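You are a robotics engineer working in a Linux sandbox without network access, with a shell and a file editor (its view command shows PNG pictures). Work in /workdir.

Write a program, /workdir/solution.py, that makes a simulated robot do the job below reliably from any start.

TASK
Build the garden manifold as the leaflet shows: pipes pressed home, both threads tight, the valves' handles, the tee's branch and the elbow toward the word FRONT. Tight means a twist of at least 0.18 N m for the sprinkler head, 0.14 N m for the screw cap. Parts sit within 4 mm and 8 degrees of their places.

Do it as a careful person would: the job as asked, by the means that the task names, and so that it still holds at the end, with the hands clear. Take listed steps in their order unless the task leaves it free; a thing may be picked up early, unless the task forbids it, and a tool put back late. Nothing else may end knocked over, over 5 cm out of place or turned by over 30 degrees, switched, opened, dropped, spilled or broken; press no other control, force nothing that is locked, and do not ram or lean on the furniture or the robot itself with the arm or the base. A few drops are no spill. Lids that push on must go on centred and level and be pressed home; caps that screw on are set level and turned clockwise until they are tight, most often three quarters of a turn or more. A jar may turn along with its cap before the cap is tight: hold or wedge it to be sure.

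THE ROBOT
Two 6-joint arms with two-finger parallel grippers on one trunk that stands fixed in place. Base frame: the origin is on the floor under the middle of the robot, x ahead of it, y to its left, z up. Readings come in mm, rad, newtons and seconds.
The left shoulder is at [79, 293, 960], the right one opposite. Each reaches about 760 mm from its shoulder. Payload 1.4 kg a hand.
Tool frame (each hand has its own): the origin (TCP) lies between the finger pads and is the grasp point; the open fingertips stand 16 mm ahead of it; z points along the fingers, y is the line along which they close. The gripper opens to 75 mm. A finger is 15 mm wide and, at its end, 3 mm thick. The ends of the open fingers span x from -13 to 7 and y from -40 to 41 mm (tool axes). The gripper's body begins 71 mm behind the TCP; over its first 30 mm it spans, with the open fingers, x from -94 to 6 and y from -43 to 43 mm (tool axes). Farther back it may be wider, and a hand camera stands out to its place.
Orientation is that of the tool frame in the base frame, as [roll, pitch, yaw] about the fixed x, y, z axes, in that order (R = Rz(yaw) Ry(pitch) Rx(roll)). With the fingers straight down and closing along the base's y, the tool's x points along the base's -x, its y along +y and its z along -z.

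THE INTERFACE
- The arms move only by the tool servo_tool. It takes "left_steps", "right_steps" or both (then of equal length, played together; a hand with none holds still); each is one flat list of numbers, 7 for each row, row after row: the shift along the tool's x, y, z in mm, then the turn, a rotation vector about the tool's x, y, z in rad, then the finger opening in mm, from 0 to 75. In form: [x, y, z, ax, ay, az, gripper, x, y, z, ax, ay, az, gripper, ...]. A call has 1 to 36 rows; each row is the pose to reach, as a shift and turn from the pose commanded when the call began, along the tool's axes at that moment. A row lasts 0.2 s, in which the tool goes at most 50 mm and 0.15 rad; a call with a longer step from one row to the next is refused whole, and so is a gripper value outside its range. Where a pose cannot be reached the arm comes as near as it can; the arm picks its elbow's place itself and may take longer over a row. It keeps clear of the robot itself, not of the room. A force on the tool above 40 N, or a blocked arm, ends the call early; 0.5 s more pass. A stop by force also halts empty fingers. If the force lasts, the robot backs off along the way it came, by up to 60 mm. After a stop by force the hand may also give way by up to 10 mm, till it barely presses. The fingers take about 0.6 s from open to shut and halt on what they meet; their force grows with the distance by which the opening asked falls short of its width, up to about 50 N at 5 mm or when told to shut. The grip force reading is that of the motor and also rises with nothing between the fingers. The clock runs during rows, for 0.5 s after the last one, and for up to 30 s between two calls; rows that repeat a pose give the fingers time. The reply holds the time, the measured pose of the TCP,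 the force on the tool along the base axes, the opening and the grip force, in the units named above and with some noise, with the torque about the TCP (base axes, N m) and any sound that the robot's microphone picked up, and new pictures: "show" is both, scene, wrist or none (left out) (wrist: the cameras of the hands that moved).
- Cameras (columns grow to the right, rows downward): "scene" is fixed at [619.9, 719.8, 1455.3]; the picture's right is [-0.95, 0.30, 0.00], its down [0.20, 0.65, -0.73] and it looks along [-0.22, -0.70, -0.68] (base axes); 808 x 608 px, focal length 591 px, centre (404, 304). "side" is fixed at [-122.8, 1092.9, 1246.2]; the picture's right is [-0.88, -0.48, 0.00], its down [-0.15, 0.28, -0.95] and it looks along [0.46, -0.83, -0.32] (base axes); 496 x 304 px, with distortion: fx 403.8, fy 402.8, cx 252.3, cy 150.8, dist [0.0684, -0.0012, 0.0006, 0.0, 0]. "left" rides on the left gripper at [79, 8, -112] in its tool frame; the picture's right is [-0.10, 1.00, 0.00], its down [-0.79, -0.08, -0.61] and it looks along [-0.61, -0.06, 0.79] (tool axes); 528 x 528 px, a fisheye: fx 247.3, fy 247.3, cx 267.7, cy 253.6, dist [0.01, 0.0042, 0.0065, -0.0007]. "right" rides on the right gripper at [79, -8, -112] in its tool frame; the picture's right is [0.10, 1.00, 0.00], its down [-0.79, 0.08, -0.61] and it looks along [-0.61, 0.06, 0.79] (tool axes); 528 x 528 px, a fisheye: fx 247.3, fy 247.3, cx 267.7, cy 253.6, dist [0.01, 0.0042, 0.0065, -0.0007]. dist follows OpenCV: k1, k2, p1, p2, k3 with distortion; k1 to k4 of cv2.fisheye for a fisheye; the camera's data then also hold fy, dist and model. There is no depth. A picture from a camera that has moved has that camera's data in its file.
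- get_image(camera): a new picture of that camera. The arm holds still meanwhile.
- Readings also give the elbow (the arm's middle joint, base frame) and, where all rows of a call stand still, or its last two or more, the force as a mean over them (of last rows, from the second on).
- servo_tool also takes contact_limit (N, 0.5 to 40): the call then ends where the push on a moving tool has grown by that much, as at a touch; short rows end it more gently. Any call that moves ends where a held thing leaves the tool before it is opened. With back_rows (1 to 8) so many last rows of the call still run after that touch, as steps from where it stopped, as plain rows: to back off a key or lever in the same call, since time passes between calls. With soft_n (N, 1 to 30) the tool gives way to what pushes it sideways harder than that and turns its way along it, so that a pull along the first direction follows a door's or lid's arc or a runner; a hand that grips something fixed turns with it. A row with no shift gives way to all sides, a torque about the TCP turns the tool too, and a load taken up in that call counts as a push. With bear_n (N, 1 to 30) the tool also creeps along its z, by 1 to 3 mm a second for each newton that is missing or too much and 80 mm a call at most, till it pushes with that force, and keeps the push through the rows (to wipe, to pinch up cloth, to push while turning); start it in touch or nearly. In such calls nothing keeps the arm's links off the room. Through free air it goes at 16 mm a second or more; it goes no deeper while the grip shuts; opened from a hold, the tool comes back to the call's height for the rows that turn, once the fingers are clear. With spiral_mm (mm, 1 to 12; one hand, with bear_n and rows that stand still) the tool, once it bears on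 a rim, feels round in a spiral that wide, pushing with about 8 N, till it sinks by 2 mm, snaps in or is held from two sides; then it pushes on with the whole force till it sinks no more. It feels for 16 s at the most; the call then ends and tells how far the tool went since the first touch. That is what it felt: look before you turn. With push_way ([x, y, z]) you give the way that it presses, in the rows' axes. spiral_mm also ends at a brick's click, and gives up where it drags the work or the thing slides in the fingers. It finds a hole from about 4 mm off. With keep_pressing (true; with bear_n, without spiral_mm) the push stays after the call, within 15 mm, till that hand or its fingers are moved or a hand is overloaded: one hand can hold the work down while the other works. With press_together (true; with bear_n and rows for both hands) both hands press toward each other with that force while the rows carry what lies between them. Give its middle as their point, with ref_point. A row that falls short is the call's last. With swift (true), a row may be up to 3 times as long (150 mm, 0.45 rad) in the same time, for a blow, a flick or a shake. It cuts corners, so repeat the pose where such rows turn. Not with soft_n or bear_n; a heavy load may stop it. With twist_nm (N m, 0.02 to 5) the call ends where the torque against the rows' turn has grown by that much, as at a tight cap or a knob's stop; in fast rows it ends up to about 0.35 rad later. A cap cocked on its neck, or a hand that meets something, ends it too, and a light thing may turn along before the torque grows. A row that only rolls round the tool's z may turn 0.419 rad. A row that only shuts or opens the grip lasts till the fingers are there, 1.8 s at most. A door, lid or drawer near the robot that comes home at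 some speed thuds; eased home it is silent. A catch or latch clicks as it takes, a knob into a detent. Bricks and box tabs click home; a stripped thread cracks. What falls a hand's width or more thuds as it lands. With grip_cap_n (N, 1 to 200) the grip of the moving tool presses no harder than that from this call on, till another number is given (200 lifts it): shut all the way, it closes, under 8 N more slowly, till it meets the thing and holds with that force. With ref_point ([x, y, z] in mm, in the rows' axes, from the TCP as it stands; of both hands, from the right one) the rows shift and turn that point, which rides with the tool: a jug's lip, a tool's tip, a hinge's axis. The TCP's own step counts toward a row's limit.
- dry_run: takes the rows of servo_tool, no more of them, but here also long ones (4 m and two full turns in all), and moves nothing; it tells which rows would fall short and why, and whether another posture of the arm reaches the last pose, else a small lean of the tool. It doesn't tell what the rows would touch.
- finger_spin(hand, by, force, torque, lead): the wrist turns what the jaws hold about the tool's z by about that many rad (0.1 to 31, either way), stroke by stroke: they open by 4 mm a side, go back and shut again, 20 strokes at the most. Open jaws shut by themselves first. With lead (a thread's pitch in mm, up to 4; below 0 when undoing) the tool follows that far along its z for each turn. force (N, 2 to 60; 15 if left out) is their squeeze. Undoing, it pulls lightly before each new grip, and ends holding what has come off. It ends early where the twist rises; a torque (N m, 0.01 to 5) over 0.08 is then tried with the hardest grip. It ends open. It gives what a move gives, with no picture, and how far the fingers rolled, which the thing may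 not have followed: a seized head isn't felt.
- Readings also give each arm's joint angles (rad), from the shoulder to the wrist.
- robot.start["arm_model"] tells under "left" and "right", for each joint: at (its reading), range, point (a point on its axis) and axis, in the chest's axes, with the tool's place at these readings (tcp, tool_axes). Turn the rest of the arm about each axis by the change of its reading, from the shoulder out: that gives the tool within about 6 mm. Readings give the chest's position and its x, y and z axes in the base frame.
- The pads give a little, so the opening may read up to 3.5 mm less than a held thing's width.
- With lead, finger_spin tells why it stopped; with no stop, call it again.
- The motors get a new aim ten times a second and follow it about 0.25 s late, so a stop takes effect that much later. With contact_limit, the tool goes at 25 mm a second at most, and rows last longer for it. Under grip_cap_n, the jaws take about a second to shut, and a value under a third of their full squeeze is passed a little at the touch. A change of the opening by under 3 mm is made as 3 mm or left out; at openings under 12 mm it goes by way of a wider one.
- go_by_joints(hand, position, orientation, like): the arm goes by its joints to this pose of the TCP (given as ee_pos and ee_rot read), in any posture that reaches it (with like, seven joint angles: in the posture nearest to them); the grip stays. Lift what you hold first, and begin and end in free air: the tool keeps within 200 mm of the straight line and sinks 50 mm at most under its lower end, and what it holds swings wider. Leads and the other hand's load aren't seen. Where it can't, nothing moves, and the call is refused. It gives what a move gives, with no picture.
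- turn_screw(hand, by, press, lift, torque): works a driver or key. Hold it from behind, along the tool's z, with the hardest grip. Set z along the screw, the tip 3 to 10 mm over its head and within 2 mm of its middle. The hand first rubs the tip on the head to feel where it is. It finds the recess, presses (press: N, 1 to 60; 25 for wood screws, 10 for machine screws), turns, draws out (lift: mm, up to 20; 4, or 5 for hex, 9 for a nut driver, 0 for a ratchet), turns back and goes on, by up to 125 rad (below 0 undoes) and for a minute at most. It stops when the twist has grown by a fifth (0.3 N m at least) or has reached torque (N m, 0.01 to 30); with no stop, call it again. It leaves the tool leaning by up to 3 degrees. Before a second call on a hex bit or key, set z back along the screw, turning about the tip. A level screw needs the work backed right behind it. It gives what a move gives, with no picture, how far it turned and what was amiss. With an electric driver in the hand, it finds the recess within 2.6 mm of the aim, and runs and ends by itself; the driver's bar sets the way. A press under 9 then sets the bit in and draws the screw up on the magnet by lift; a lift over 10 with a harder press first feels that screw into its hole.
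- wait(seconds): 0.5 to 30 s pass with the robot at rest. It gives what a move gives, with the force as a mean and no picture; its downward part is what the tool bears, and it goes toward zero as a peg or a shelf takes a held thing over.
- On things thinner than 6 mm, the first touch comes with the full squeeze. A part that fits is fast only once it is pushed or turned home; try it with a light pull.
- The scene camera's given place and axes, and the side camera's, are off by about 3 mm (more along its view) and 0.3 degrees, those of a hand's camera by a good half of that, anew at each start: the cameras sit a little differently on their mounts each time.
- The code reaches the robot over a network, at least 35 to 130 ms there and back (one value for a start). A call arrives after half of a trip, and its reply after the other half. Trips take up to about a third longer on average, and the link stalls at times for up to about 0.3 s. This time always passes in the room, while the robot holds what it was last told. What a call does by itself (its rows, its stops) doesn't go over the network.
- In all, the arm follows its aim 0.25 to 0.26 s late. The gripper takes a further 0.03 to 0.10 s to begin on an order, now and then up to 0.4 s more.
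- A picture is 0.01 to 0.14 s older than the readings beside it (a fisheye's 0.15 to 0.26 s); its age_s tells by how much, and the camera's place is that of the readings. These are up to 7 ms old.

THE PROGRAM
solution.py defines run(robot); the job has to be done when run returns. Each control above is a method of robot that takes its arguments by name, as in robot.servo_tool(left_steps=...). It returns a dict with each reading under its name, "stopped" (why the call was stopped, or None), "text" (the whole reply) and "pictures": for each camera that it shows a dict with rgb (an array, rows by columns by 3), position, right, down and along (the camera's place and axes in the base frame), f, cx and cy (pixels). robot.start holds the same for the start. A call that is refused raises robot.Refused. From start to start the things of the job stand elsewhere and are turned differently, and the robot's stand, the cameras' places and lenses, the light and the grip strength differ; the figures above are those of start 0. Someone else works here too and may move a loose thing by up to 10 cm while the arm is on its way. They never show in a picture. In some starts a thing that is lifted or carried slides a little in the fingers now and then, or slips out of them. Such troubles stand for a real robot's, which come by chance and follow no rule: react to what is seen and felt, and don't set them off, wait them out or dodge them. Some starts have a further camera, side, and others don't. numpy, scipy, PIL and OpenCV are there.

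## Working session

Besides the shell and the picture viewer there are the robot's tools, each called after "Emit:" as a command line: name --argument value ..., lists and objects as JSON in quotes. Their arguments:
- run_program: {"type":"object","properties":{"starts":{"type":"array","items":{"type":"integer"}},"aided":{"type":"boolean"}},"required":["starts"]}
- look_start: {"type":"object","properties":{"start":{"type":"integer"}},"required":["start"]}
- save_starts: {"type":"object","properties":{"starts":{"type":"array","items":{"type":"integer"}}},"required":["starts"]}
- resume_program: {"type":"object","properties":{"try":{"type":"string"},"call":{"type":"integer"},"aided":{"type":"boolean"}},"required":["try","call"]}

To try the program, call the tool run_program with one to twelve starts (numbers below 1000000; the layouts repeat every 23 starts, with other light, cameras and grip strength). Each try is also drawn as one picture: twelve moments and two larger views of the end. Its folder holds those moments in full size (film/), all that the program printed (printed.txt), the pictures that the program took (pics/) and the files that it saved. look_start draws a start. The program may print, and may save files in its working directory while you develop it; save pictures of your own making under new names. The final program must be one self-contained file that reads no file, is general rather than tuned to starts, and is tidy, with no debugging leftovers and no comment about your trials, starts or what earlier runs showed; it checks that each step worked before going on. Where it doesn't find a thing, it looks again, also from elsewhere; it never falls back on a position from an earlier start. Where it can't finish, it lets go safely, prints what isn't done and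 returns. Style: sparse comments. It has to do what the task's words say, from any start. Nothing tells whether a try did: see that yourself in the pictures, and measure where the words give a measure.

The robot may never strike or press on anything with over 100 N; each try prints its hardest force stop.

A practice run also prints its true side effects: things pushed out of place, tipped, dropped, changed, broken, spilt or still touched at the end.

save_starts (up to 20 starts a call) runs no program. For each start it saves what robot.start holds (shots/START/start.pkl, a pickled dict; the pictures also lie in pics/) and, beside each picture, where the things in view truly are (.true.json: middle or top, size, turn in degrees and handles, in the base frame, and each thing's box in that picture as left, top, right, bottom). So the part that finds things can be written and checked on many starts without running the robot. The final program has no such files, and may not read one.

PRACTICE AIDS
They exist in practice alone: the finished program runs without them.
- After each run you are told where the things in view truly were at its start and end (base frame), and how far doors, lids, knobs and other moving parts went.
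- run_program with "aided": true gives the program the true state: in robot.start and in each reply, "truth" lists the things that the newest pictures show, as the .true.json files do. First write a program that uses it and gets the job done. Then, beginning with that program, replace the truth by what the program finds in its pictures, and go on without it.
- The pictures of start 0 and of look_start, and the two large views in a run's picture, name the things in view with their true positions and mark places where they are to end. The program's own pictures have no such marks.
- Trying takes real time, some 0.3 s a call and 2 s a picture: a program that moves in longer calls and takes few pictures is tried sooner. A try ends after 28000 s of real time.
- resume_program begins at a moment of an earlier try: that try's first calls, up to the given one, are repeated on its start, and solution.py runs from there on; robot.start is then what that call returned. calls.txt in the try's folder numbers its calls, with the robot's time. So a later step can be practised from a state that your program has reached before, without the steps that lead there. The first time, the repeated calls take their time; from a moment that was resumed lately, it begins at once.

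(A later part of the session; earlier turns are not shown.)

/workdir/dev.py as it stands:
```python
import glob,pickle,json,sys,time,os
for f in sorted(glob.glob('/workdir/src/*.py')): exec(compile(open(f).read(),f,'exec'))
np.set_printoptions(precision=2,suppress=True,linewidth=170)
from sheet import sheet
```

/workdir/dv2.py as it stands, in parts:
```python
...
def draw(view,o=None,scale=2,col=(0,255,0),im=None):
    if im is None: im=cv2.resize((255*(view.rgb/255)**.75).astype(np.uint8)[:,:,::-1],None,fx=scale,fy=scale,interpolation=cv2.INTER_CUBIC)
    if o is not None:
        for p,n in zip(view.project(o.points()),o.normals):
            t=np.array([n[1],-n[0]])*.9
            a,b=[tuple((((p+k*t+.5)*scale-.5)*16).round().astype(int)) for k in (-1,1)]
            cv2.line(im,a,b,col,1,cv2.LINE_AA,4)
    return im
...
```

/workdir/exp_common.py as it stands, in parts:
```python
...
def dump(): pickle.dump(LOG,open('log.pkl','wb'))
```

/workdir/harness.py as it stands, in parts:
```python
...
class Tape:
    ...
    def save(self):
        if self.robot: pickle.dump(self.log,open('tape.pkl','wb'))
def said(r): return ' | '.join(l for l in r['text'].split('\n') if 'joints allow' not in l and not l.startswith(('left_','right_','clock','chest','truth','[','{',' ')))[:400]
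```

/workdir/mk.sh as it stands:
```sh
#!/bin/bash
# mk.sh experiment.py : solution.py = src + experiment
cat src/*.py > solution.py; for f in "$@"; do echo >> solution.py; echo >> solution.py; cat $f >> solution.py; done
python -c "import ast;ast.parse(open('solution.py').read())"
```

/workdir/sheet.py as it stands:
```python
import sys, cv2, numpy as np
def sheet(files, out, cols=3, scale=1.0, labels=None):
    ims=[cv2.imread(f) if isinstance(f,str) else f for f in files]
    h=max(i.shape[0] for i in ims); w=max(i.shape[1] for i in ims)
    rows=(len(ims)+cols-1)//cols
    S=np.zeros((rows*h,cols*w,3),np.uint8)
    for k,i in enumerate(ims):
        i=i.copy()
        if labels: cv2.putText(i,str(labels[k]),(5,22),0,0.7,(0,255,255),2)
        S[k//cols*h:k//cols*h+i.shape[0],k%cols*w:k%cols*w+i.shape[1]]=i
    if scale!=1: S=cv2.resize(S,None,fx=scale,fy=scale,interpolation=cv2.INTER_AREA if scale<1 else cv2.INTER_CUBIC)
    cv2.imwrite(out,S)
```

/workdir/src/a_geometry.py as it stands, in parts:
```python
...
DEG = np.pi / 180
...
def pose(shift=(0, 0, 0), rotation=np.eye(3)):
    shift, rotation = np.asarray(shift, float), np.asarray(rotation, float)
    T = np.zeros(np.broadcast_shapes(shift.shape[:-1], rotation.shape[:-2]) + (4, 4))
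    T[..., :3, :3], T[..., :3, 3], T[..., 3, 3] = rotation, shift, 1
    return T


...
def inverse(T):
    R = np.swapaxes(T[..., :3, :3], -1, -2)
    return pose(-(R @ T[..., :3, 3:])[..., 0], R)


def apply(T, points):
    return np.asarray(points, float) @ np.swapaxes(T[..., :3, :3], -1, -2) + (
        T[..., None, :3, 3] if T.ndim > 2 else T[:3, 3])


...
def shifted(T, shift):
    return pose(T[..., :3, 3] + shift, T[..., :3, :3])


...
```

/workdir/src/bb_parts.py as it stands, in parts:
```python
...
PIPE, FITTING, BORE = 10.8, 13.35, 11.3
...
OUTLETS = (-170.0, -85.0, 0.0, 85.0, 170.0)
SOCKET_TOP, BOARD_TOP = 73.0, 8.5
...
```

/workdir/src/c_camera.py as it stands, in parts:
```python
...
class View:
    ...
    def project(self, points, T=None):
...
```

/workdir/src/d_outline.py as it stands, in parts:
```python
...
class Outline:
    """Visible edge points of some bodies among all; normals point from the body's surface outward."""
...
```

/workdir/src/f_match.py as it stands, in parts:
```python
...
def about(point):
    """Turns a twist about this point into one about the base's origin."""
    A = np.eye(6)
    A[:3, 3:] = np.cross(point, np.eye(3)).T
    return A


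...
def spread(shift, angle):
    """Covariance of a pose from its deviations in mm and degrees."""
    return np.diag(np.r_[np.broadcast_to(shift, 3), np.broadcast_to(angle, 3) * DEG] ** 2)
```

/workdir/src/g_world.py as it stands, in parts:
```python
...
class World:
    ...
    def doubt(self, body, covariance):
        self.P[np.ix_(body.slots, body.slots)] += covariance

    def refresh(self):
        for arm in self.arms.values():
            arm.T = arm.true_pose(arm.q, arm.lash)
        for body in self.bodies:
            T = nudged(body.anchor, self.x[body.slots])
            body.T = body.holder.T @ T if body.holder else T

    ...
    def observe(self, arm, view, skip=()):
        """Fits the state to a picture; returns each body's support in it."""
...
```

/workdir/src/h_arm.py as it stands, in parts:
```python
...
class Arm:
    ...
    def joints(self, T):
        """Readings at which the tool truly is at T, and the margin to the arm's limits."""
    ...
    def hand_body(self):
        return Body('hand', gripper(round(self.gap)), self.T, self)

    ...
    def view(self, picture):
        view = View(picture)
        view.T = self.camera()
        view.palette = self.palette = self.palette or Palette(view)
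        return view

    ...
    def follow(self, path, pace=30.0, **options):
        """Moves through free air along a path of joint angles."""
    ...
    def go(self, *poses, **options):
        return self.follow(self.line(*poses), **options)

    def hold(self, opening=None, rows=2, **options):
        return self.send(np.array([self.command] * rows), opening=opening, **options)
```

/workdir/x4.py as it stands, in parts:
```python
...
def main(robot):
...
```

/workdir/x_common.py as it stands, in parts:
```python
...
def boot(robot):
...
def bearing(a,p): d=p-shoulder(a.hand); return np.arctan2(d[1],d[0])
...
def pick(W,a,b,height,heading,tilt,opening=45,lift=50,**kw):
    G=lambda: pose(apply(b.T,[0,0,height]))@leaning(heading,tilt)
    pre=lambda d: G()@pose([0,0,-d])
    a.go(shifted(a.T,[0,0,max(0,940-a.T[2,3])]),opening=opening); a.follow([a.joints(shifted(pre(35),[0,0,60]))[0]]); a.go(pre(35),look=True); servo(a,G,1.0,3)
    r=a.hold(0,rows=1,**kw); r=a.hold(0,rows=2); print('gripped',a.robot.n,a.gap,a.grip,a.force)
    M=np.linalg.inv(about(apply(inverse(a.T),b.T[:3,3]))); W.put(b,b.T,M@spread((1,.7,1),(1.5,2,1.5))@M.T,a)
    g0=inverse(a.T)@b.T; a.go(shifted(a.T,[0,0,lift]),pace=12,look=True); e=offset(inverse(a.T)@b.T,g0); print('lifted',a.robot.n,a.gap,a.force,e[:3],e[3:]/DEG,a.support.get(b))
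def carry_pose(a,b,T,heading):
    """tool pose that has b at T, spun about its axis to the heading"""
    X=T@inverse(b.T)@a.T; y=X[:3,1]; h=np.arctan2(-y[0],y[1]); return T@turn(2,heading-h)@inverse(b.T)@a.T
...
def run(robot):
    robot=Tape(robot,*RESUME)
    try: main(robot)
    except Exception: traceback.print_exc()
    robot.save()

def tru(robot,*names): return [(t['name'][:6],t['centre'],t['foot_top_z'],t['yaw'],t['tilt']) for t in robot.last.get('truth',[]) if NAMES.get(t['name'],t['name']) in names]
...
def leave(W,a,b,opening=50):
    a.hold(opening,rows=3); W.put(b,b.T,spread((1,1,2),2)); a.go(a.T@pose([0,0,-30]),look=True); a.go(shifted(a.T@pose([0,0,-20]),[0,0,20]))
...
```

Emit:
run_program --starts '[60,55]' --aided true

```text
start 60: the program ran to its end; ended at 180 s after 81 calls; force stops 0; side effects: adaptor is still touched; picture: runs/017_start60/film.png
truly, at the start (base frame, mm): manifold header middle [520.0, -40.0, 767.0], turned -90.0 degrees; threaded adaptor middle [414.0, -252.0, 743.0], turned -154.0 degrees; rubber washer middle [377.0, -356.0, 738.0], turned -90.0 degrees; blue-handled stop valve middle [552.0, -356.0, 768.0], turned -90.0 degrees; red-handled stop valve middle [552.0, -411.0, 768.0], turned -90.0 degrees; banded tee middle [548.0, -466.0, 768.0], turned -90.0 degrees; hose tail middle [491.0, -366.0, 756.0], turned -20.0 degrees; spout elbow middle [454.0, -438.0, 756.0], turned -90.0 degrees; stop end middle [430.0, -484.0, 744.0], turned -94.0 degrees; long pipe middle [541.0, 325.0, 786.0], turned -84.0 degrees; short pipe middle [478.0, 318.0, 769.0], turned -84.0 degrees; short pipe middle [451.0, 251.0, 769.0], turned -84.0 degrees; long pipe middle [514.0, 258.0, 786.0], turned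 -84.0 degrees; sprinkler head middle [377.0, -411.0, 751.0], turned -90.0 degrees; screw cap middle [365.0, -504.0, 738.0], turned 60.0 degrees; stub pipe middle [352.0, 306.0, 760.0], turned -84.0 degrees
truly, at the end (base frame, mm): manifold header middle [520.0, -40.0, 767.0], turned -90.0 degrees; threaded adaptor middle [546.0, 130.0, 924.0], turned -105.0 degrees; rubber washer middle [377.0, -356.0, 738.0], turned -90.0 degrees; blue-handled stop valve middle [552.0, -356.0, 768.0], turned -90.0 degrees; red-handled stop valve middle [552.0, -411.0, 768.0], turned -90.0 degrees; banded tee middle [548.0, -466.0, 768.0], turned -90.0 degrees; hose tail middle [491.0, -366.0, 756.0], turned -20.0 degrees; spout elbow middle [454.0, -438.0, 756.0], turned -90.0 degrees; stop end middle [430.0, -484.0, 744.0], turned -94.0 degrees; long pipe middle [540.0, 325.0, 786.0], turned -84.0 degrees; short pipe middle [478.0, 318.0, 769.0], turned -84.0 degrees; short pipe middle [451.0, 251.0, 769.0], turned -84.0 degrees; long pipe middle [532.0, 127.0, 844.0], turned -113.0 degrees; sprinkler head middle [377.0, -411.0, 751.0], turned -90.0 degrees; screw cap middle [365.0, -504.0, 738.0], turned 60.0 degrees; stub pipe middle [352.0, 306.0, 760.0], turned -84.0 degrees
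0.0, 325.0, 786.0], [729.0, 844.0], -84.0, 0), ('long p', [530.0, 124.0, 844.0], [785.0, 903.0], -113.0, 12)] stops so far: 1
twist -0.2 [-0.07 -0.05 -0.35] [('manifo', [520.0, -40.0, 767.0], [720.0, 813.0], -90.0, 0), ('long p', [540.0, 325.0, 786.0], [729.0, 844.0], -84.0, 0), ('long p', [529.0, 124.0, 844.0], [785.0, 903.0], -112.0, 11)] stops so far: 1
twist 0 [-0.04 -0.07 -0.45] [('manifo', [520.0, -40.0, 767.0], [720.0, 813.0], -90.0, 0), ('long p', [540.0, 325.0, 786.0], [729.0, 844.0], -84.0, 0), ('long p', [529.0, 124.0, 844.0], [785.0, 903.0], -112.0, 11)] stops so far: 1
tilt 48.0
  servo 69 [-0.25 -0.09  1.26] [-0.11  0.11 -0.06]  head:51
gripped 71 30.4 50.2 [ 0.  -0.6  0.1]
lifted 72 30.4 [ 0.  -0.5 -1.6] [-0.09 -0.94 -0.7 ] [ 0.49  1.04 -0.6 ] (np.float64(0.5406761324223581), np.float64(252.99144022173846))
adaptor enter 79 [-9.07 -4.95 22.99] [-12.22   0.38  19.88] [-14.55   0.86  19.46] [-0.88 -0.02 12.8 ] stops so far: 1
  wiggle [-14.81   1.93  19.6 ] [-3.44 -1.19 10.68] stops so far: 1
Traceback (most recent call last):
  File "solution.py", line 958, in run
    try: main(robot)
         ~~~~^^^^^^^
  File "solution.py", line 1004, in main
    a.follow([a.joints(carry_pose(a,b,S(25),hd))[0]],look=True); insert(W,a,b,S,hd)
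                                                                 ~~~~~~^^^^^^^^^^^^
  File "solution.py", line 975, in insert
    a.go(carry_pose(a,b,S(12),hd),look=True); servo(a,lambda: carry_pose(a,b,S(5),hd),1.2,3,say=False); p=rel()
    ~~~~^^^^^^^^^^^^^^^^^^^^^^^^^^^^^^^^^^^^
  File "solution.py", line 844, in go
    return self.follow(self.line(*poses), **options)
           ~~~~~~~~~~~^^^^^^^^^^^^^^^^^^^^^^^^^^^^^^
  File "solution.py", line 823, in follow
    if not self.send(np.vstack([rows, rows[-1]]), path[:-1], **options):
           ~~~~~~~~~^^^^^^^^^^^^^^^^^^^^^^^^^^^^^^^^^^^^^^^^^^^^^^^^^^^
  File "solution.py", line 795, in send
    reply = self.robot.servo_tool(**{self.hand + '_steps': np.round(rows, 5).ravel().tolist()}, **options,
  File "solution.py", line 890, in call
    try: r=getattr(self.robot,name)(**args)
           ~~~~~~~~~~~~~~~~~~~~~~~~^^^^^^^^
Refused: row 1 steps farther than a row can; nothing moved

start 55: the program ran to its end; ended at 184 s after 83 calls; force stops 0; side effects: adaptor is still touched; picture: runs/017_start55/film.png
truly, at the start (base frame, mm): manifold header middle [499.0, -37.0, 767.0], turned -93.0 degrees; threaded adaptor middle [438.0, -327.0, 752.0], turned -46.0 degrees; rubber washer middle [377.0, -356.0, 738.0], turned -90.0 degrees; blue-handled stop valve middle [552.0, -356.0, 768.0], turned -90.0 degrees; red-handled stop valve middle [552.0, -411.0, 768.0], turned -90.0 degrees; banded tee middle [548.0, -466.0, 768.0], turned -90.0 degrees; hose tail middle [469.0, -383.0, 756.0], turned -90.0 degrees; spout elbow middle [454.0, -438.0, 756.0], turned -90.0 degrees; stop end middle [325.0, -291.0, 734.0], turned -124.0 degrees; long pipe middle [559.0, 312.0, 786.0], turned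 -90.0 degrees; short pipe middle [496.0, 312.0, 769.0], turned -90.0 degrees; short pipe middle [463.0, 248.0, 769.0], turned -90.0 degrees; long pipe middle [526.0, 248.0, 786.0], turned -90.0 degrees; sprinkler head middle [377.0, -411.0, 751.0], turned -90.0 degrees; screw cap middle [391.0, -492.0, 738.0], turned 29.0 degrees; stub pipe middle [370.0, 312.0, 760.0], turned -90.0 degrees
truly, at the end (base frame, mm): manifold header middle [499.0, -37.0, 767.0], turned -93.0 degrees; threaded adaptor middle [516.0, 136.0, 927.0], turned 14.0 degrees; rubber washer middle [377.0, -356.0, 738.0], turned -90.0 degrees; blue-handled stop valve middle [552.0, -356.0, 768.0], turned -90.0 degrees; red-handled stop valve middle [552.0, -411.0, 768.0], turned -90.0 degrees; banded tee middle [548.0, -466.0, 768.0], turned -90.0 degrees; hose tail middle [469.0, -383.0, 756.0], turned -90.0 degrees; spout elbow middle [454.0, -438.0, 756.0], turned -90.0 degrees; stop end middle [325.0, -291.0, 734.0], turned -124.0 degrees; long pipe middle [559.0, 312.0, 786.0], turned -90.0 degrees; short pipe middle [496.0, 312.0, 769.0], turned -90.0 degrees; short pipe middle [463.0, 248.0, 769.0], turned -90.0 degrees; long pipe middle [515.0, 132.0, 845.0], turned -106.0 degrees; sprinkler head middle [377.0, -411.0, 751.0], turned -90.0 degrees; screw cap middle [391.0, -492.0, 738.0], turned 29.0 degrees; stub pipe middle [370.0, 312.0, 760.0], turned -90.0 degrees
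8)] stops so far: 1
twist -0.2 [-0.02 -0.06 -0.38] [('manifo', [499.0, -37.0, 767.0], [720.0, 813.0], -93.0, 0), ('long p', [559.0, 312.0, 786.0], [729.0, 844.0], -90.0, 0), ('long p', [513.0, 129.0, 845.0], [786.0, 904.0], -108.0, 8)] stops so far: 1
twist 0 [ 0.02 -0.16 -0.5 ] [('manifo', [499.0, -37.0, 767.0], [720.0, 813.0], -93.0, 0), ('long p', [559.0, 312.0, 786.0], [729.0, 844.0], -90.0, 0), ('long p', [513.0, 129.0, 845.0], [787.0, 904.0], -106.0, 7)] stops so far: 1
tilt 48.0
  servo 69 [ 1.03  2.07 -1.66] [-0.2   0.06  0.19]  head:52
  servo 70 [-2.24  0.77 -3.05] [-0.2   0.48  0.14]  head:50
  servo 71 [-0.04  1.11  0.64] [-0.08 -0.18  0.23]  head:50
gripped 73 30.3 49.8 [0.  0.9 0.3]
lifted 74 30.3 [-0.6 -0.9 -1.2] [ 0.2   1.19 -0.66] [-0.35  0.84  0.37] (np.float64(0.4391800486257241), np.float64(258.17381166578116))
adaptor enter 81 [-5.99  1.75 15.9 ] [-6.97  2.04 15.54] [-7.28  2.94 15.23] [-1.54 -1.26  9.15] stops so far: 1
  wiggle [-7.57  2.75 15.49] [-2.43 -2.35  7.92] stops so far: 1
Traceback (most recent call last):
  File "solution.py", line 958, in run
    try: main(robot)
         ~~~~^^^^^^^
  File "solution.py", line 1004, in main
    a.follow([a.joints(carry_pose(a,b,S(25),hd))[0]],look=True); insert(W,a,b,S,hd)
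                                                                 ~~~~~~^^^^^^^^^^^^
  File "solution.py", line 975, in insert
    a.go(carry_pose(a,b,S(12),hd),look=True); servo(a,lambda: carry_pose(a,b,S(5),hd),1.2,3,say=False); p=rel()
    ~~~~^^^^^^^^^^^^^^^^^^^^^^^^^^^^^^^^^^^^
  File "solution.py", line 844, in go
    return self.follow(self.line(*poses), **options)
           ~~~~~~~~~~~^^^^^^^^^^^^^^^^^^^^^^^^^^^^^^
  File "solution.py", line 823, in follow
    if not self.send(np.vstack([rows, rows[-1]]), path[:-1], **options):
           ~~~~~~~~~^^^^^^^^^^^^^^^^^^^^^^^^^^^^^^^^^^^^^^^^^^^^^^^^^^^
  File "solution.py", line 795, in send
    reply = self.robot.servo_tool(**{self.hand + '_steps': np.round(rows, 5).ravel().tolist()}, **options,
  File "solution.py", line 890, in call
    try: r=getattr(self.robot,name)(**args)
           ~~~~~~~~~~~~~~~~~~~~~~~~^^^^^^^^
Refused: row 1 steps farther than a row can; nothing moved
```

```bash
cd /workdir; head -22 runs/017_start60/printed.txt | cut -c1-170; head -16 runs/017_start55/printed.txt | cut -c1-170
```

```text
  servo 16 [-1.16  0.55 -1.68] [-0.08  0.43  0.15]  head:65
  servo 17 [ 0.59  0.74 -0.5 ] [ 0.12 -0.01 -0.04]  head:65
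gripped 19 20.8 49.6 [0.9 0.9 0. ]
lifted 20 20.8 [ 0.3  0.2 -0.2] [-0.84  0.39  1.19] [ 0.5  -1.15 -0.05] (np.float64(0.6018013558673284), np.float64(315.9804421643888))
long pipe enter 27 [-0.88  1.5   5.04] [-0.8   0.58  1.99] [-1.35 -0.75 -1.44] [-0.46  0.49  5.47] 
  wiggle [-1.24 -0.52 -1.34] [-2.45  0.67  5.59] 
long pipe enter 33 [ 0.07 -1.14  5.3 ] [0.63 1.39 2.38] [ 0.24 -1.15 -1.23] [-0.05 -0.08  5.83] 
  wiggle [ 0.36 -0.94 -1.36] [-2.34  0.41  5.01] 
long pipe enter 39 [0.89 0.7  7.31] [1.36 0.93 2.44] [ 0.37 -1.04 -1.54] [-0.55  0.3   5.84] 
  wiggle [ 0.58 -1.03 -1.65] [-2.43  0.53  6.25] 
long pipe enter 45 [0.62 0.89 5.32] [0.9  1.93 4.32] [ 0.02 -1.52 -1.82] [-0.2   0.01  8.1 ] 
  wiggle [ 0.22 -1.43 -1.65] [-2.15  0.62  5.17] 
  in [ 5.1  10.57 -3.16] [-1.04  0.24  9.8 ] 
  F 8 1.9 
  F 12 1.6 
  F 16 1.5 
  F 20 0.4 
  F 24 0.3 
  F 28 0.0 
  F 32 -3.9 stops so far: 1 | stopped in row 11 (left hand): the arm was blocked; the commanded pose is now the 
  home [10.34 23.84 -6.8 ] [('long p', [540.0, 325.0, 786.0], [729.0, 844.0], -84.0, 0), ('long p', [530.0, 125.0, 846.0], [787.0, 905.0], -99.0, 12)]
twist -0.1 [-0.18 -0.09  0.52] [('manifo', [520.0, -40.0, 767.0], [720.0, 813.0], -90.0, 0), ('long p', [540.0, 325.0, 786.0], [729.0, 844.0], -84.0, 0), ('long p', [531.
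  servo 16 [-1.16  0.94  0.07] [0.05 0.36 0.04]  head:50
  servo 17 [-0.08  0.88  0.4 ] [-0.01  0.07  0.15]  head:50
gripped 19 20.7 50.3 [-1.7  0.8  1.5]
lifted 20 20.7 [ 0.  0. -1.] [-1.04  0.28  2.17] [ 0.42 -1.48  0.01] (np.float64(0.5554419319954759), np.float64(331.86302150399956))
long pipe enter 27 [-1.28  0.05  4.49] [-0.03  2.64  3.56] [-1.51 -1.   -2.03] [-0.91  0.33  6.13] 
  wiggle [-1.35 -0.91 -1.73] [-2.71  0.77  5.77] 
long pipe enter 33 [0.5  1.02 6.22] [0.51 2.63 3.97] [-0.21 -2.   -2.06] [ 0.09 -0.46  8.19] 
  wiggle [-0.25 -1.94 -1.99] [-2.66  0.72  5.54] 
long pipe enter 40 [-0.6   2.19  6.46] [-0.18 -0.29  2.91] [-1.5  -3.37 -2.08] [-0.04 -0.32  7.21] 
  wiggle [-1.42 -3.34 -1.87] [-2.94  0.7   6.51] 
long pipe enter 45 [0.94 0.71 5.09] [ 1.31 -0.76  1.04] [ 0.92 -2.32 -1.85] [-1.07  0.38  4.36] 
  wiggle [ 1.03 -2.19 -1.91] [-2.6   0.64  5.3 ] 
  in [ 4.09  9.34 -3.  ] [-0.84  0.22  9.62] 
  F 8 2.1 
  F 12 2.0 
  F 16 1.8 
```

```bash
cd /workdir; cat > t7.py <<'E'
from dev import *
from dv2 import draw
exec(open('harness.py').read()); exec(open('x_common.py').read()); exec(open('x4.py').read())
f=sys.argv[1]; robot=Tape(None,'/workdir/runs/'+f,int(sys.argv[2]))
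old=bear; ims=[]
def bear(a,poses,F,**kw):
    W=a.world; b=[x for x in W.bodies if x.holder][0]; H=[x for x in W.bodies if x.name=='header'][0]
    x0=W.x.copy(); P0=W.P.copy()
    old(a,poses,F,**kw)
    xs,Ps=W.x.copy(),W.P.copy(); W.x,W.P=x0,P0
    M=np.linalg.inv(about(apply(inverse(a.T),b.T[:3,3]))); W.doubt(b,M@spread((1,.5,1),(1.5,3,1.5))@M.T); W.P[np.ix_(a.drift,a.drift)]+=spread(2,.5); W.refresh()
    v=a.view(robot.last['pictures'][a.hand]); s=W.observe(a,v); s=W.observe(a,v)
    R=inverse(H.T@pose([OUTLETS[0],0,SOCKET_TOP]))@b.T
    print('   refit',robot.n,R[:3,3],R[:2,2]/DEG,s[b],[t for t in tru(robot,'long pipe') if t[1][1]<200])
    im=draw(v,None,6); c=(v.project(b.T[:3,3])*6).astype(int); ims.append(im[c[1]-130:c[1]+130,c[0]-130:c[0]+130])
    W.x,W.P=xs,Ps; W.refresh()
try: main(robot)
except TapeEnd: pass
cv2.imwrite('v/a.png',np.vstack([np.hstack(ims[:4]),np.hstack(ims[4:8])]))
E
python t7.py 017_start60 47 | grep -v servo | cut -c1-170
```

```text
gripped 19 20.8 49.6 [0.9 0.9 0. ]
lifted 20 20.8 [ 0.3  0.2 -0.2] [-0.84  0.39  1.19] [ 0.5  -1.15 -0.05] (np.float64(0.6018013558673267), np.float64(315.98044216455366))
   refit 27 [-1.57 -0.61 -0.49] [ 0.12 -0.18] (np.float64(0.5364903258227456), np.float64(287.52851754441025)) [('long p', [520.0, 131.0, 851.0], [793.0, 909.0], -99.0, 2
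long pipe enter 27 [-0.88  1.5   5.04] [-0.8   0.58  1.99] [-1.35 -0.75 -1.44] [-0.46  0.49  5.47] 
   refit 28 [-1.56 -0.67 -0.46] [ 0.36 -0.54] (np.float64(0.5648075851960207), np.float64(285.7812050272046)) [('long p', [519.0, 131.0, 851.0], [793.0, 909.0], -99.0, 2)
  wiggle [-1.24 -0.52 -1.34] [-2.45  0.67  5.59] 
   refit 33 [ 0.09 -1.2  -0.78] [0.18 0.12] (np.float64(0.5082948248743823), np.float64(276.3747166400697)) [('long p', [519.0, 130.0, 851.0], [793.0, 909.0], -99.0, 2)]
long pipe enter 33 [ 0.07 -1.14  5.3 ] [0.63 1.39 2.38] [ 0.24 -1.15 -1.23] [-0.05 -0.08  5.83] 
   refit 34 [ 0.16 -1.19 -0.85] [0.2  0.29] (np.float64(0.5033951350471977), np.float64(274.49440709573724)) [('long p', [519.0, 130.0, 851.0], [793.0, 909.0], -99.0, 2)]
  wiggle [ 0.36 -0.94 -1.36] [-2.34  0.41  5.01] 
   refit 39 [ 0.36 -1.24 -0.71] [0.06 0.14] (np.float64(0.4231528323713075), np.float64(272.24226555629707)) [('long p', [519.0, 130.0, 851.0], [793.0, 909.0], -99.0, 2)]
long pipe enter 39 [0.89 0.7  7.31] [1.36 0.93 2.44] [ 0.37 -1.04 -1.54] [-0.55  0.3   5.84] 
   refit 40 [ 0.35 -1.25 -0.8 ] [0.09 0.19] (np.float64(0.495507281979295), np.float64(270.331191151735)) [('long p', [519.0, 130.0, 851.0], [793.0, 909.0], -99.0, 2)]
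  wiggle [ 0.58 -1.03 -1.65] [-2.43  0.53  6.25] 
   refit 45 [-0.33 -1.94 -0.86] [0.36 0.63] (np.float64(0.46807254729479714), np.float64(283.35922909952205)) [('long p', [519.0, 130.0, 851.0], [793.0, 909.0], -99.0, 2)
long pipe enter 45 [0.62 0.89 5.32] [0.9  1.93 4.32] [ 0.02 -1.52 -1.82] [-0.2   0.01  8.1 ] 
   refit 46 [-0.28 -1.87 -0.82] [0.27 0.45] (np.float64(0.42992022602659463), np.float64(285.1780353894408)) [('long p', [519.0, 130.0, 851.0], [793.0, 909.0], -99.0, 2)]
  wiggle [ 0.22 -1.43 -1.65] [-2.15  0.62  5.17] 
   refit 47 [ 0.47  0.09 -1.14] [1.64 3.5 ] (np.float64(0.4920553385240398), np.float64(303.90270885496807)) [('long p', [524.0, 128.0, 850.0], [791.0, 909.0], -99.0, 7)]
  in [ 5.1  10.57 -3.16] [-1.04  0.24  9.8 ] 
```

View /workdir/v/a.png

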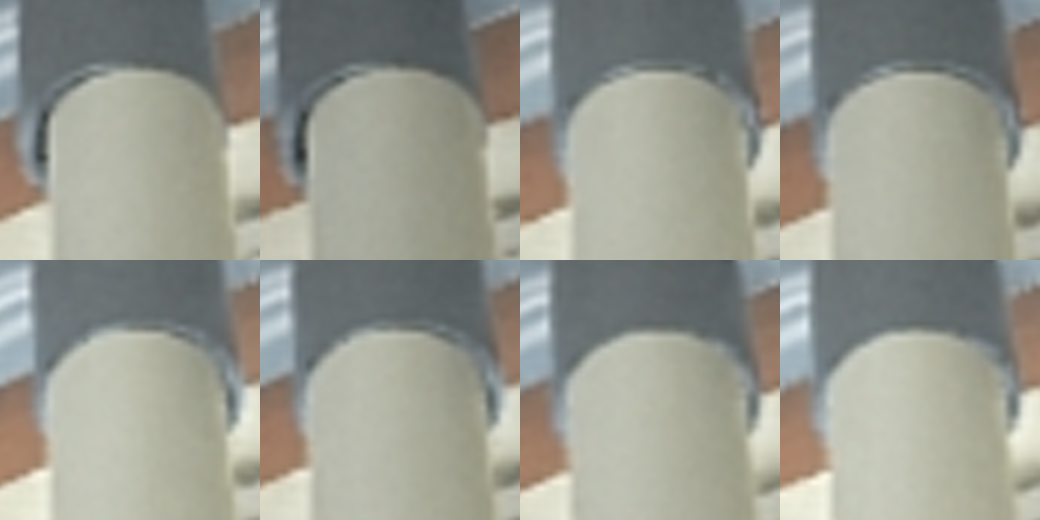

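```bash
cd /workdir; python - <<'E'
s=open('t7.py').read()
s=s.replace("im=draw(v,None,6); c=(v.project(b.T[:3,3])*6).astype(int); ims.append(im[c[1]-130:c[1]+130,c[0]-130:c[0]+130])","""im=draw(v,None,10); c=(v.project(b.T[:3,3])*10).astype(int); raw=im.copy(); u=np.linspace(0,6.3,40); ring=np.c_[np.cos(u),np.sin(u),0*u]
    for T,r,col in ((b.T,PIPE,(0,255,0)),(H.T@pose([OUTLETS[0],0,SOCKET_TOP]),FITTING,(0,0,255)),(H.T@pose([OUTLETS[0],0,SOCKET_TOP]),BORE,(255,0,0))):
        for p in v.project(apply(T,ring*r)): cv2.circle(im,tuple(((p+.5)*10).astype(int)),1,col,-1)
    ims.append(im[c[1]-200:c[1]+100,c[0]-200:c[0]+200])
    if robot.n==33: cv2.imwrite('v/b.png',draw(v,Outline(v,W.bodies,W.bodies+[a.hand_body()]),2)[:800])""")
s=s.replace("np.vstack([np.hstack(ims[:4]),np.hstack(ims[4:8])])","np.vstack([np.hstack(ims[0:4:2]),np.hstack(ims[4:8:2])])")
open('t7.py','w').write(s)
E
python t7.py 017_start60 47 >/dev/null
```

```text
(no output)
```

View /workdir/v/a.png

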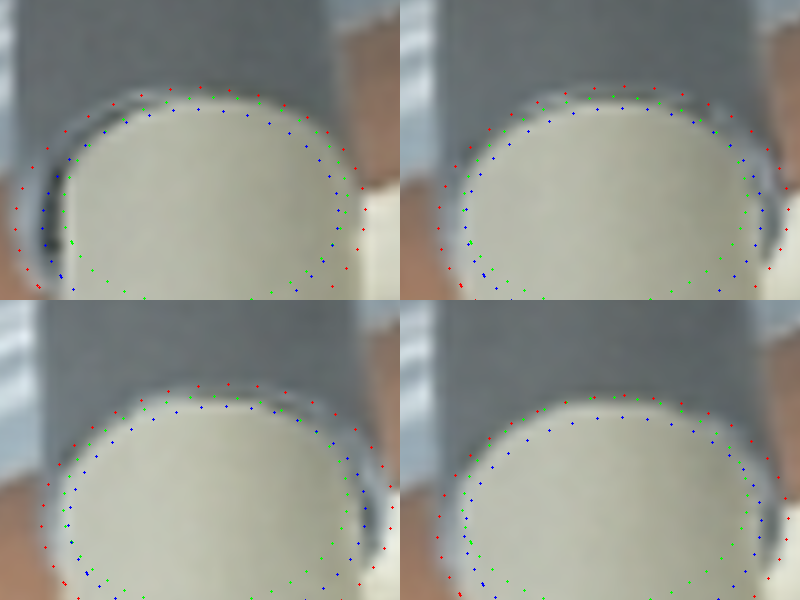

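View /workdir/v/b.png

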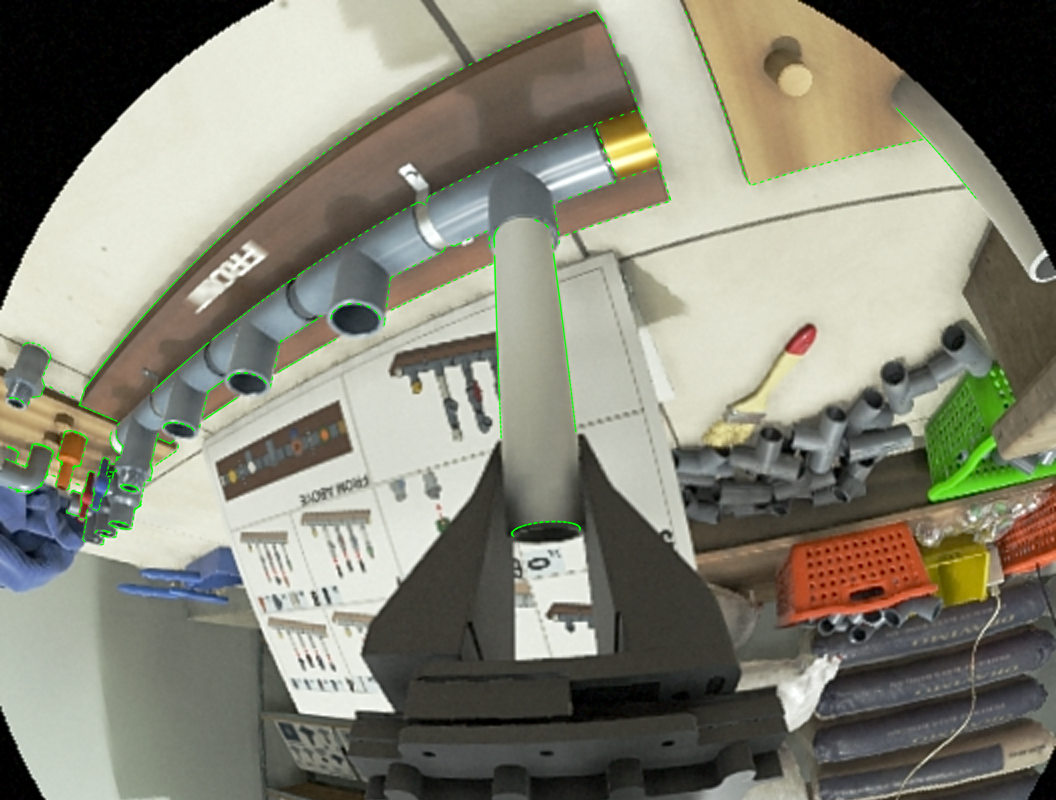

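```bash
cd /workdir; cat > x5.py <<'E'
RESUME=()
def main(robot):
    W,A,get=boot(robot); a=A['left']; H=get('header')[0]; k=0 if H.T[1,0]<0 else 3; b=sorted(get('long pipe'),key=lambda b:b.T[0,3])[1]
    S=lambda z: H.T@pose([OUTLETS[k],0,SOCKET_TOP+z]); tilt=45*DEG; rng=np.random.default_rng(1); LOG=[]
    b=min(get('long pipe'),key=lambda b:b.T[1,3])
    pick(W,a,b,65,bearing(a,b.T[:3,3])+.25,tilt,lift=130)
    hd=bearing(a,S(0)[:3,3]); a.follow([a.joints(carry_pose(a,b,S(60),hd))[0]],look=True)
    rel=lambda:(inverse(S(0))@b.T)[:3,3]
    at=lambda z,xy=(0,0): carry_pose(a,b,S(z)@pose([*xy,0]),hd)
    def aim():
        M=np.linalg.inv(about(apply(inverse(a.T),b.T[:3,3]))); a.go(shifted(a.T,[0,0,max(0,14-rel()[2])]),pace=6); W.doubt(b,M@spread((.3,.2,.3),(.5,1.5,.5))@M.T); W.doubt(H,spread((.5,.5,0),(0,0,.2)))
        a.go(at(20),look=True); a.go(at(12),look=True); a.go(at(7),look=True); print('aim',robot.n,rel(),[t for t in tru(robot,'long pipe','header') if t[2][0]>780 or t[0][0]=='m'])
    aim()
    for t in range(40):
        xy=rng.normal(0,.6,2); up=[shifted(a.T,[0,0,4-rel()[2]])] if t else []
        a.go(*up,at(3,xy),at(-4.5,xy),pace=3); LOG.append(('tap',xy,rel(),a.force,(inverse(S(0))@b.T)[:2,2]))
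        if t%20==19: aim()
    for t in range(6):
        a.go(at(3),at(-1),pace=3); p=rel(); u=np.arange(1,31)*.62; T=a.T; f=1.+.5*(t%2)
        bear(a,[shifted(T,[(.8+.13*x)*np.cos(x),(.8+.13*x)*np.sin(x),-2-p[2]]) for x in u],f,look=False); print('spiral',f,p,rel(),a.mean); aim()
    for t in range(4):
        a.go(at(3),at(-1,(1,1)),pace=3); p=rel()
        a.hold(rows=2,bear_n=5,spiral_mm=4,push_way=list(-a.T[2,:3])); print('builtin',p,rel(),a.force,said(robot.last)); a.command=a.q; a.unsure[:]=1
        if 'snap' in a.text: break
        aim()
    pickle.dump(LOG,open('log.pkl','wb')); leave(W,a,b)
E
./mk.sh harness.py x_common.py x5.py; cat >> harness.py <<'E'
E
python - <<'E'
s=open('/workdir/x_common.py').read()
s=s.replace("    robot=Tape(robot,*RESUME)\n    try: main(robot)\n    except Exception: traceback.print_exc()\n    robot.save()","    import sys\n    robot=Tape(robot,*RESUME); out=sys.stdout; sys.stdout=open('out.txt','w',buffering=1)\n    try: main(robot)\n    except Exception: traceback.print_exc(file=sys.stdout); print('CRASH',file=out)\n    sys.stdout=out; robot.save()")
open('/workdir/x_common.py','w').write(s)
E
./mk.sh harness.py x_common.py x5.py
```

```text
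(no output)
```

Emit:
run_program --starts '[60,50,53]' --aided true

```text
start 60: the program ran to its end; ended at 338 s after 136 calls; force stops 0; side effects: none; picture: runs/018_start60/film.png
truly, at the start (base frame, mm): manifold header middle [520.0, -40.0, 767.0], turned -90.0 degrees; threaded adaptor middle [414.0, -252.0, 743.0], turned -154.0 degrees; rubber washer middle [377.0, -356.0, 738.0], turned -90.0 degrees; blue-handled stop valve middle [552.0, -356.0, 768.0], turned -90.0 degrees; red-handled stop valve middle [552.0, -411.0, 768.0], turned -90.0 degrees; banded tee middle [548.0, -466.0, 768.0], turned -90.0 degrees; hose tail middle [491.0, -366.0, 756.0], turned -20.0 degrees; spout elbow middle [454.0, -438.0, 756.0], turned -90.0 degrees; stop end middle [430.0, -484.0, 744.0], turned -94.0 degrees; long pipe middle [541.0, 325.0, 786.0], turned -84.0 degrees; short pipe middle [478.0, 318.0, 769.0], turned -84.0 degrees; short pipe middle [451.0, 251.0, 769.0], turned -84.0 degrees; long pipe middle [514.0, 258.0, 786.0], turned -84.0 degrees; sprinkler head middle [377.0, -411.0, 751.0], turned -90.0 degrees; screw cap middle [365.0, -504.0, 738.0], turned 60.0 degrees; stub pipe middle [352.0, 306.0, 760.0], turned -84.0 degrees
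truly, at the end (base frame, mm): manifold header middle [497.0, -38.0, 767.0], turned -84.0 degrees; threaded adaptor middle [414.0, -252.0, 743.0], turned -154.0 degrees; rubber washer middle [377.0, -356.0, 738.0], turned -90.0 degrees; blue-handled stop valve middle [552.0, -356.0, 768.0], turned -90.0 degrees; red-handled stop valve middle [552.0, -411.0, 768.0], turned -90.0 degrees; banded tee middle [548.0, -466.0, 768.0], turned -90.0 degrees; hose tail middle [491.0, -366.0, 756.0], turned -20.0 degrees; spout elbow middle [454.0, -438.0, 756.0], turned -90.0 degrees; stop end middle [430.0, -484.0, 744.0], turned -94.0 degrees; long pipe middle [540.0, 325.0, 786.0], turned -84.0 degrees; short pipe middle [478.0, 318.0, 769.0], turned -84.0 degrees; short pipe middle [451.0, 251.0, 769.0], turned -84.0 degrees; long pipe middle [506.0, 134.0, 795.0], turned -114.0 degrees; sprinkler head middle [377.0, -411.0, 751.0], turned -90.0 degrees; screw cap middle [365.0, -504.0, 738.0], turned 60.0 degrees; stub pipe middle [352.0, 306.0, 760.0], turned -84.0 degrees

start 50: the program ran to its end; ended at 374 s after 138 calls; force stops 0; side effects: none; picture: runs/018_start50/film.png
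truly, at the start (base frame, mm): manifold header middle [533.0, 53.0, 767.0], turned -91.0 degrees; threaded adaptor middle [420.0, -157.0, 743.0], turned -44.0 degrees; rubber washer middle [427.0, -256.0, 738.0], turned -90.0 degrees; blue-handled stop valve middle [602.0, -256.0, 768.0], turned -90.0 degrees; red-handled stop valve middle [602.0, -311.0, 768.0], turned -90.0 degrees; banded tee middle [598.0, -366.0, 768.0], turned -90.0 degrees; hose tail middle [478.0, -236.0, 756.0], turned 126.0 degrees; spout elbow middle [504.0, -338.0, 756.0], turned -90.0 degrees; stop end middle [379.0, -444.0, 733.0], turned 150.0 degrees; long pipe middle [611.0, 418.0, 786.0], turned -90.0 degrees; short pipe middle [548.0, 418.0, 769.0], turned -90.0 degrees; short pipe middle [515.0, 355.0, 769.0], turned -90.0 degrees; long pipe middle [578.0, 354.0, 786.0], turned -90.0 degrees; sprinkler head middle [427.0, -311.0, 751.0], turned -90.0 degrees; screw cap middle [438.0, -380.0, 738.0], turned -179.0 degrees; stub pipe middle [422.0, 419.0, 760.0], turned -90.0 degrees
truly, at the end (base frame, mm): manifold header middle [506.0, 59.0, 767.0], turned -86.0 degrees; threaded adaptor middle [420.0, -157.0, 743.0], turned -44.0 degrees; rubber washer middle [427.0, -256.0, 738.0], turned -90.0 degrees; blue-handled stop valve middle [602.0, -256.0, 768.0], turned -90.0 degrees; red-handled stop valve middle [602.0, -311.0, 768.0], turned -90.0 degrees; banded tee middle [598.0, -366.0, 768.0], turned -90.0 degrees; hose tail middle [478.0, -236.0, 756.0], turned 126.0 degrees; spout elbow middle [504.0, -338.0, 756.0], turned -90.0 degrees; stop end middle [379.0, -444.0, 733.0], turned 150.0 degrees; long pipe middle [611.0, 418.0, 786.0], turned -90.0 degrees;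 short pipe middle [548.0, 418.0, 769.0], turned -90.0 degrees; short pipe middle [514.0, 355.0, 769.0], turned -90.0 degrees; long pipe middle [575.0, 218.0, 742.0], turned -99.0 degrees; sprinkler head middle [427.0, -311.0, 751.0], turned -90.0 degrees; screw cap middle [438.0, -380.0, 738.0], turned -179.0 degrees; stub pipe middle [422.0, 419.0, 760.0], turned -90.0 degrees

start 53: the program ran to its end; ended at 305 s after 137 calls; force stops 0; side effects: none; picture: runs/018_start53/film.png
truly, at the start (base frame, mm): manifold header middle [441.0, 121.0, 767.0], turned -90.0 degrees; threaded adaptor middle [314.0, -100.0, 743.0], turned -88.0 degrees; rubber washer middle [327.0, -205.0, 738.0], turned -90.0 degrees; blue-handled stop valve middle [502.0, -206.0, 768.0], turned -90.0 degrees; red-handled stop valve middle [502.0, -260.0, 768.0], turned -90.0 degrees; banded tee middle [498.0, -316.0, 768.0], turned -90.0 degrees; hose tail middle [419.0, -233.0, 756.0], turned -90.0 degrees; spout elbow middle [404.0, -288.0, 756.0], turned -90.0 degrees; stop end middle [495.0, -386.0, 733.0], turned -176.0 degrees; long pipe middle [521.0, 472.0, 786.0], turned -91.0 degrees; short pipe middle [458.0, 473.0, 769.0], turned -91.0 degrees; short pipe middle [423.0, 410.0, 769.0], turned -91.0 degrees; long pipe middle [486.0, 408.0, 786.0], turned -91.0 degrees; sprinkler head middle [327.0, -260.0, 751.0], turned -90.0 degrees; screw cap middle [328.0, -332.0, 738.0], turned -45.0 degrees; stub pipe middle [336.0, 440.0, 740.0], turned -53.0 degrees
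truly, at the end (base frame, mm): manifold header middle [433.0, 121.0, 767.0], turned -88.0 degrees; threaded adaptor middle [314.0, -100.0, 743.0], turned -88.0 degrees; rubber washer middle [327.0, -205.0, 738.0], turned -90.0 degrees; blue-handled stop valve middle [502.0, -206.0, 768.0], turned -90.0 degrees; red-handled stop valve middle [502.0, -260.0, 768.0], turned -90.0 degrees; banded tee middle [498.0, -316.0, 768.0], turned -90.0 degrees; hose tail middle [419.0, -233.0, 756.0], turned -90.0 degrees; spout elbow middle [404.0, -288.0, 756.0], turned -90.0 degrees; stop end middle [495.0, -386.0, 733.0], turned -176.0 degrees; long pipe middle [521.0, 471.0, 786.0], turned -92.0 degrees; short pipe middle [458.0, 473.0, 769.0], turned -92.0 degrees; short pipe middle [423.0, 410.0, 769.0], turned -92.0 degrees; long pipe middle [426.0, 291.0, 829.0], turned -137.0 degrees; sprinkler head middle [327.0, -260.0, 751.0], turned -90.0 degrees; screw cap middle [328.0, -332.0, 738.0], turned -45.0 degrees; stub pipe middle [335.0, 442.0, 740.0], turned 113.0 degrees
```

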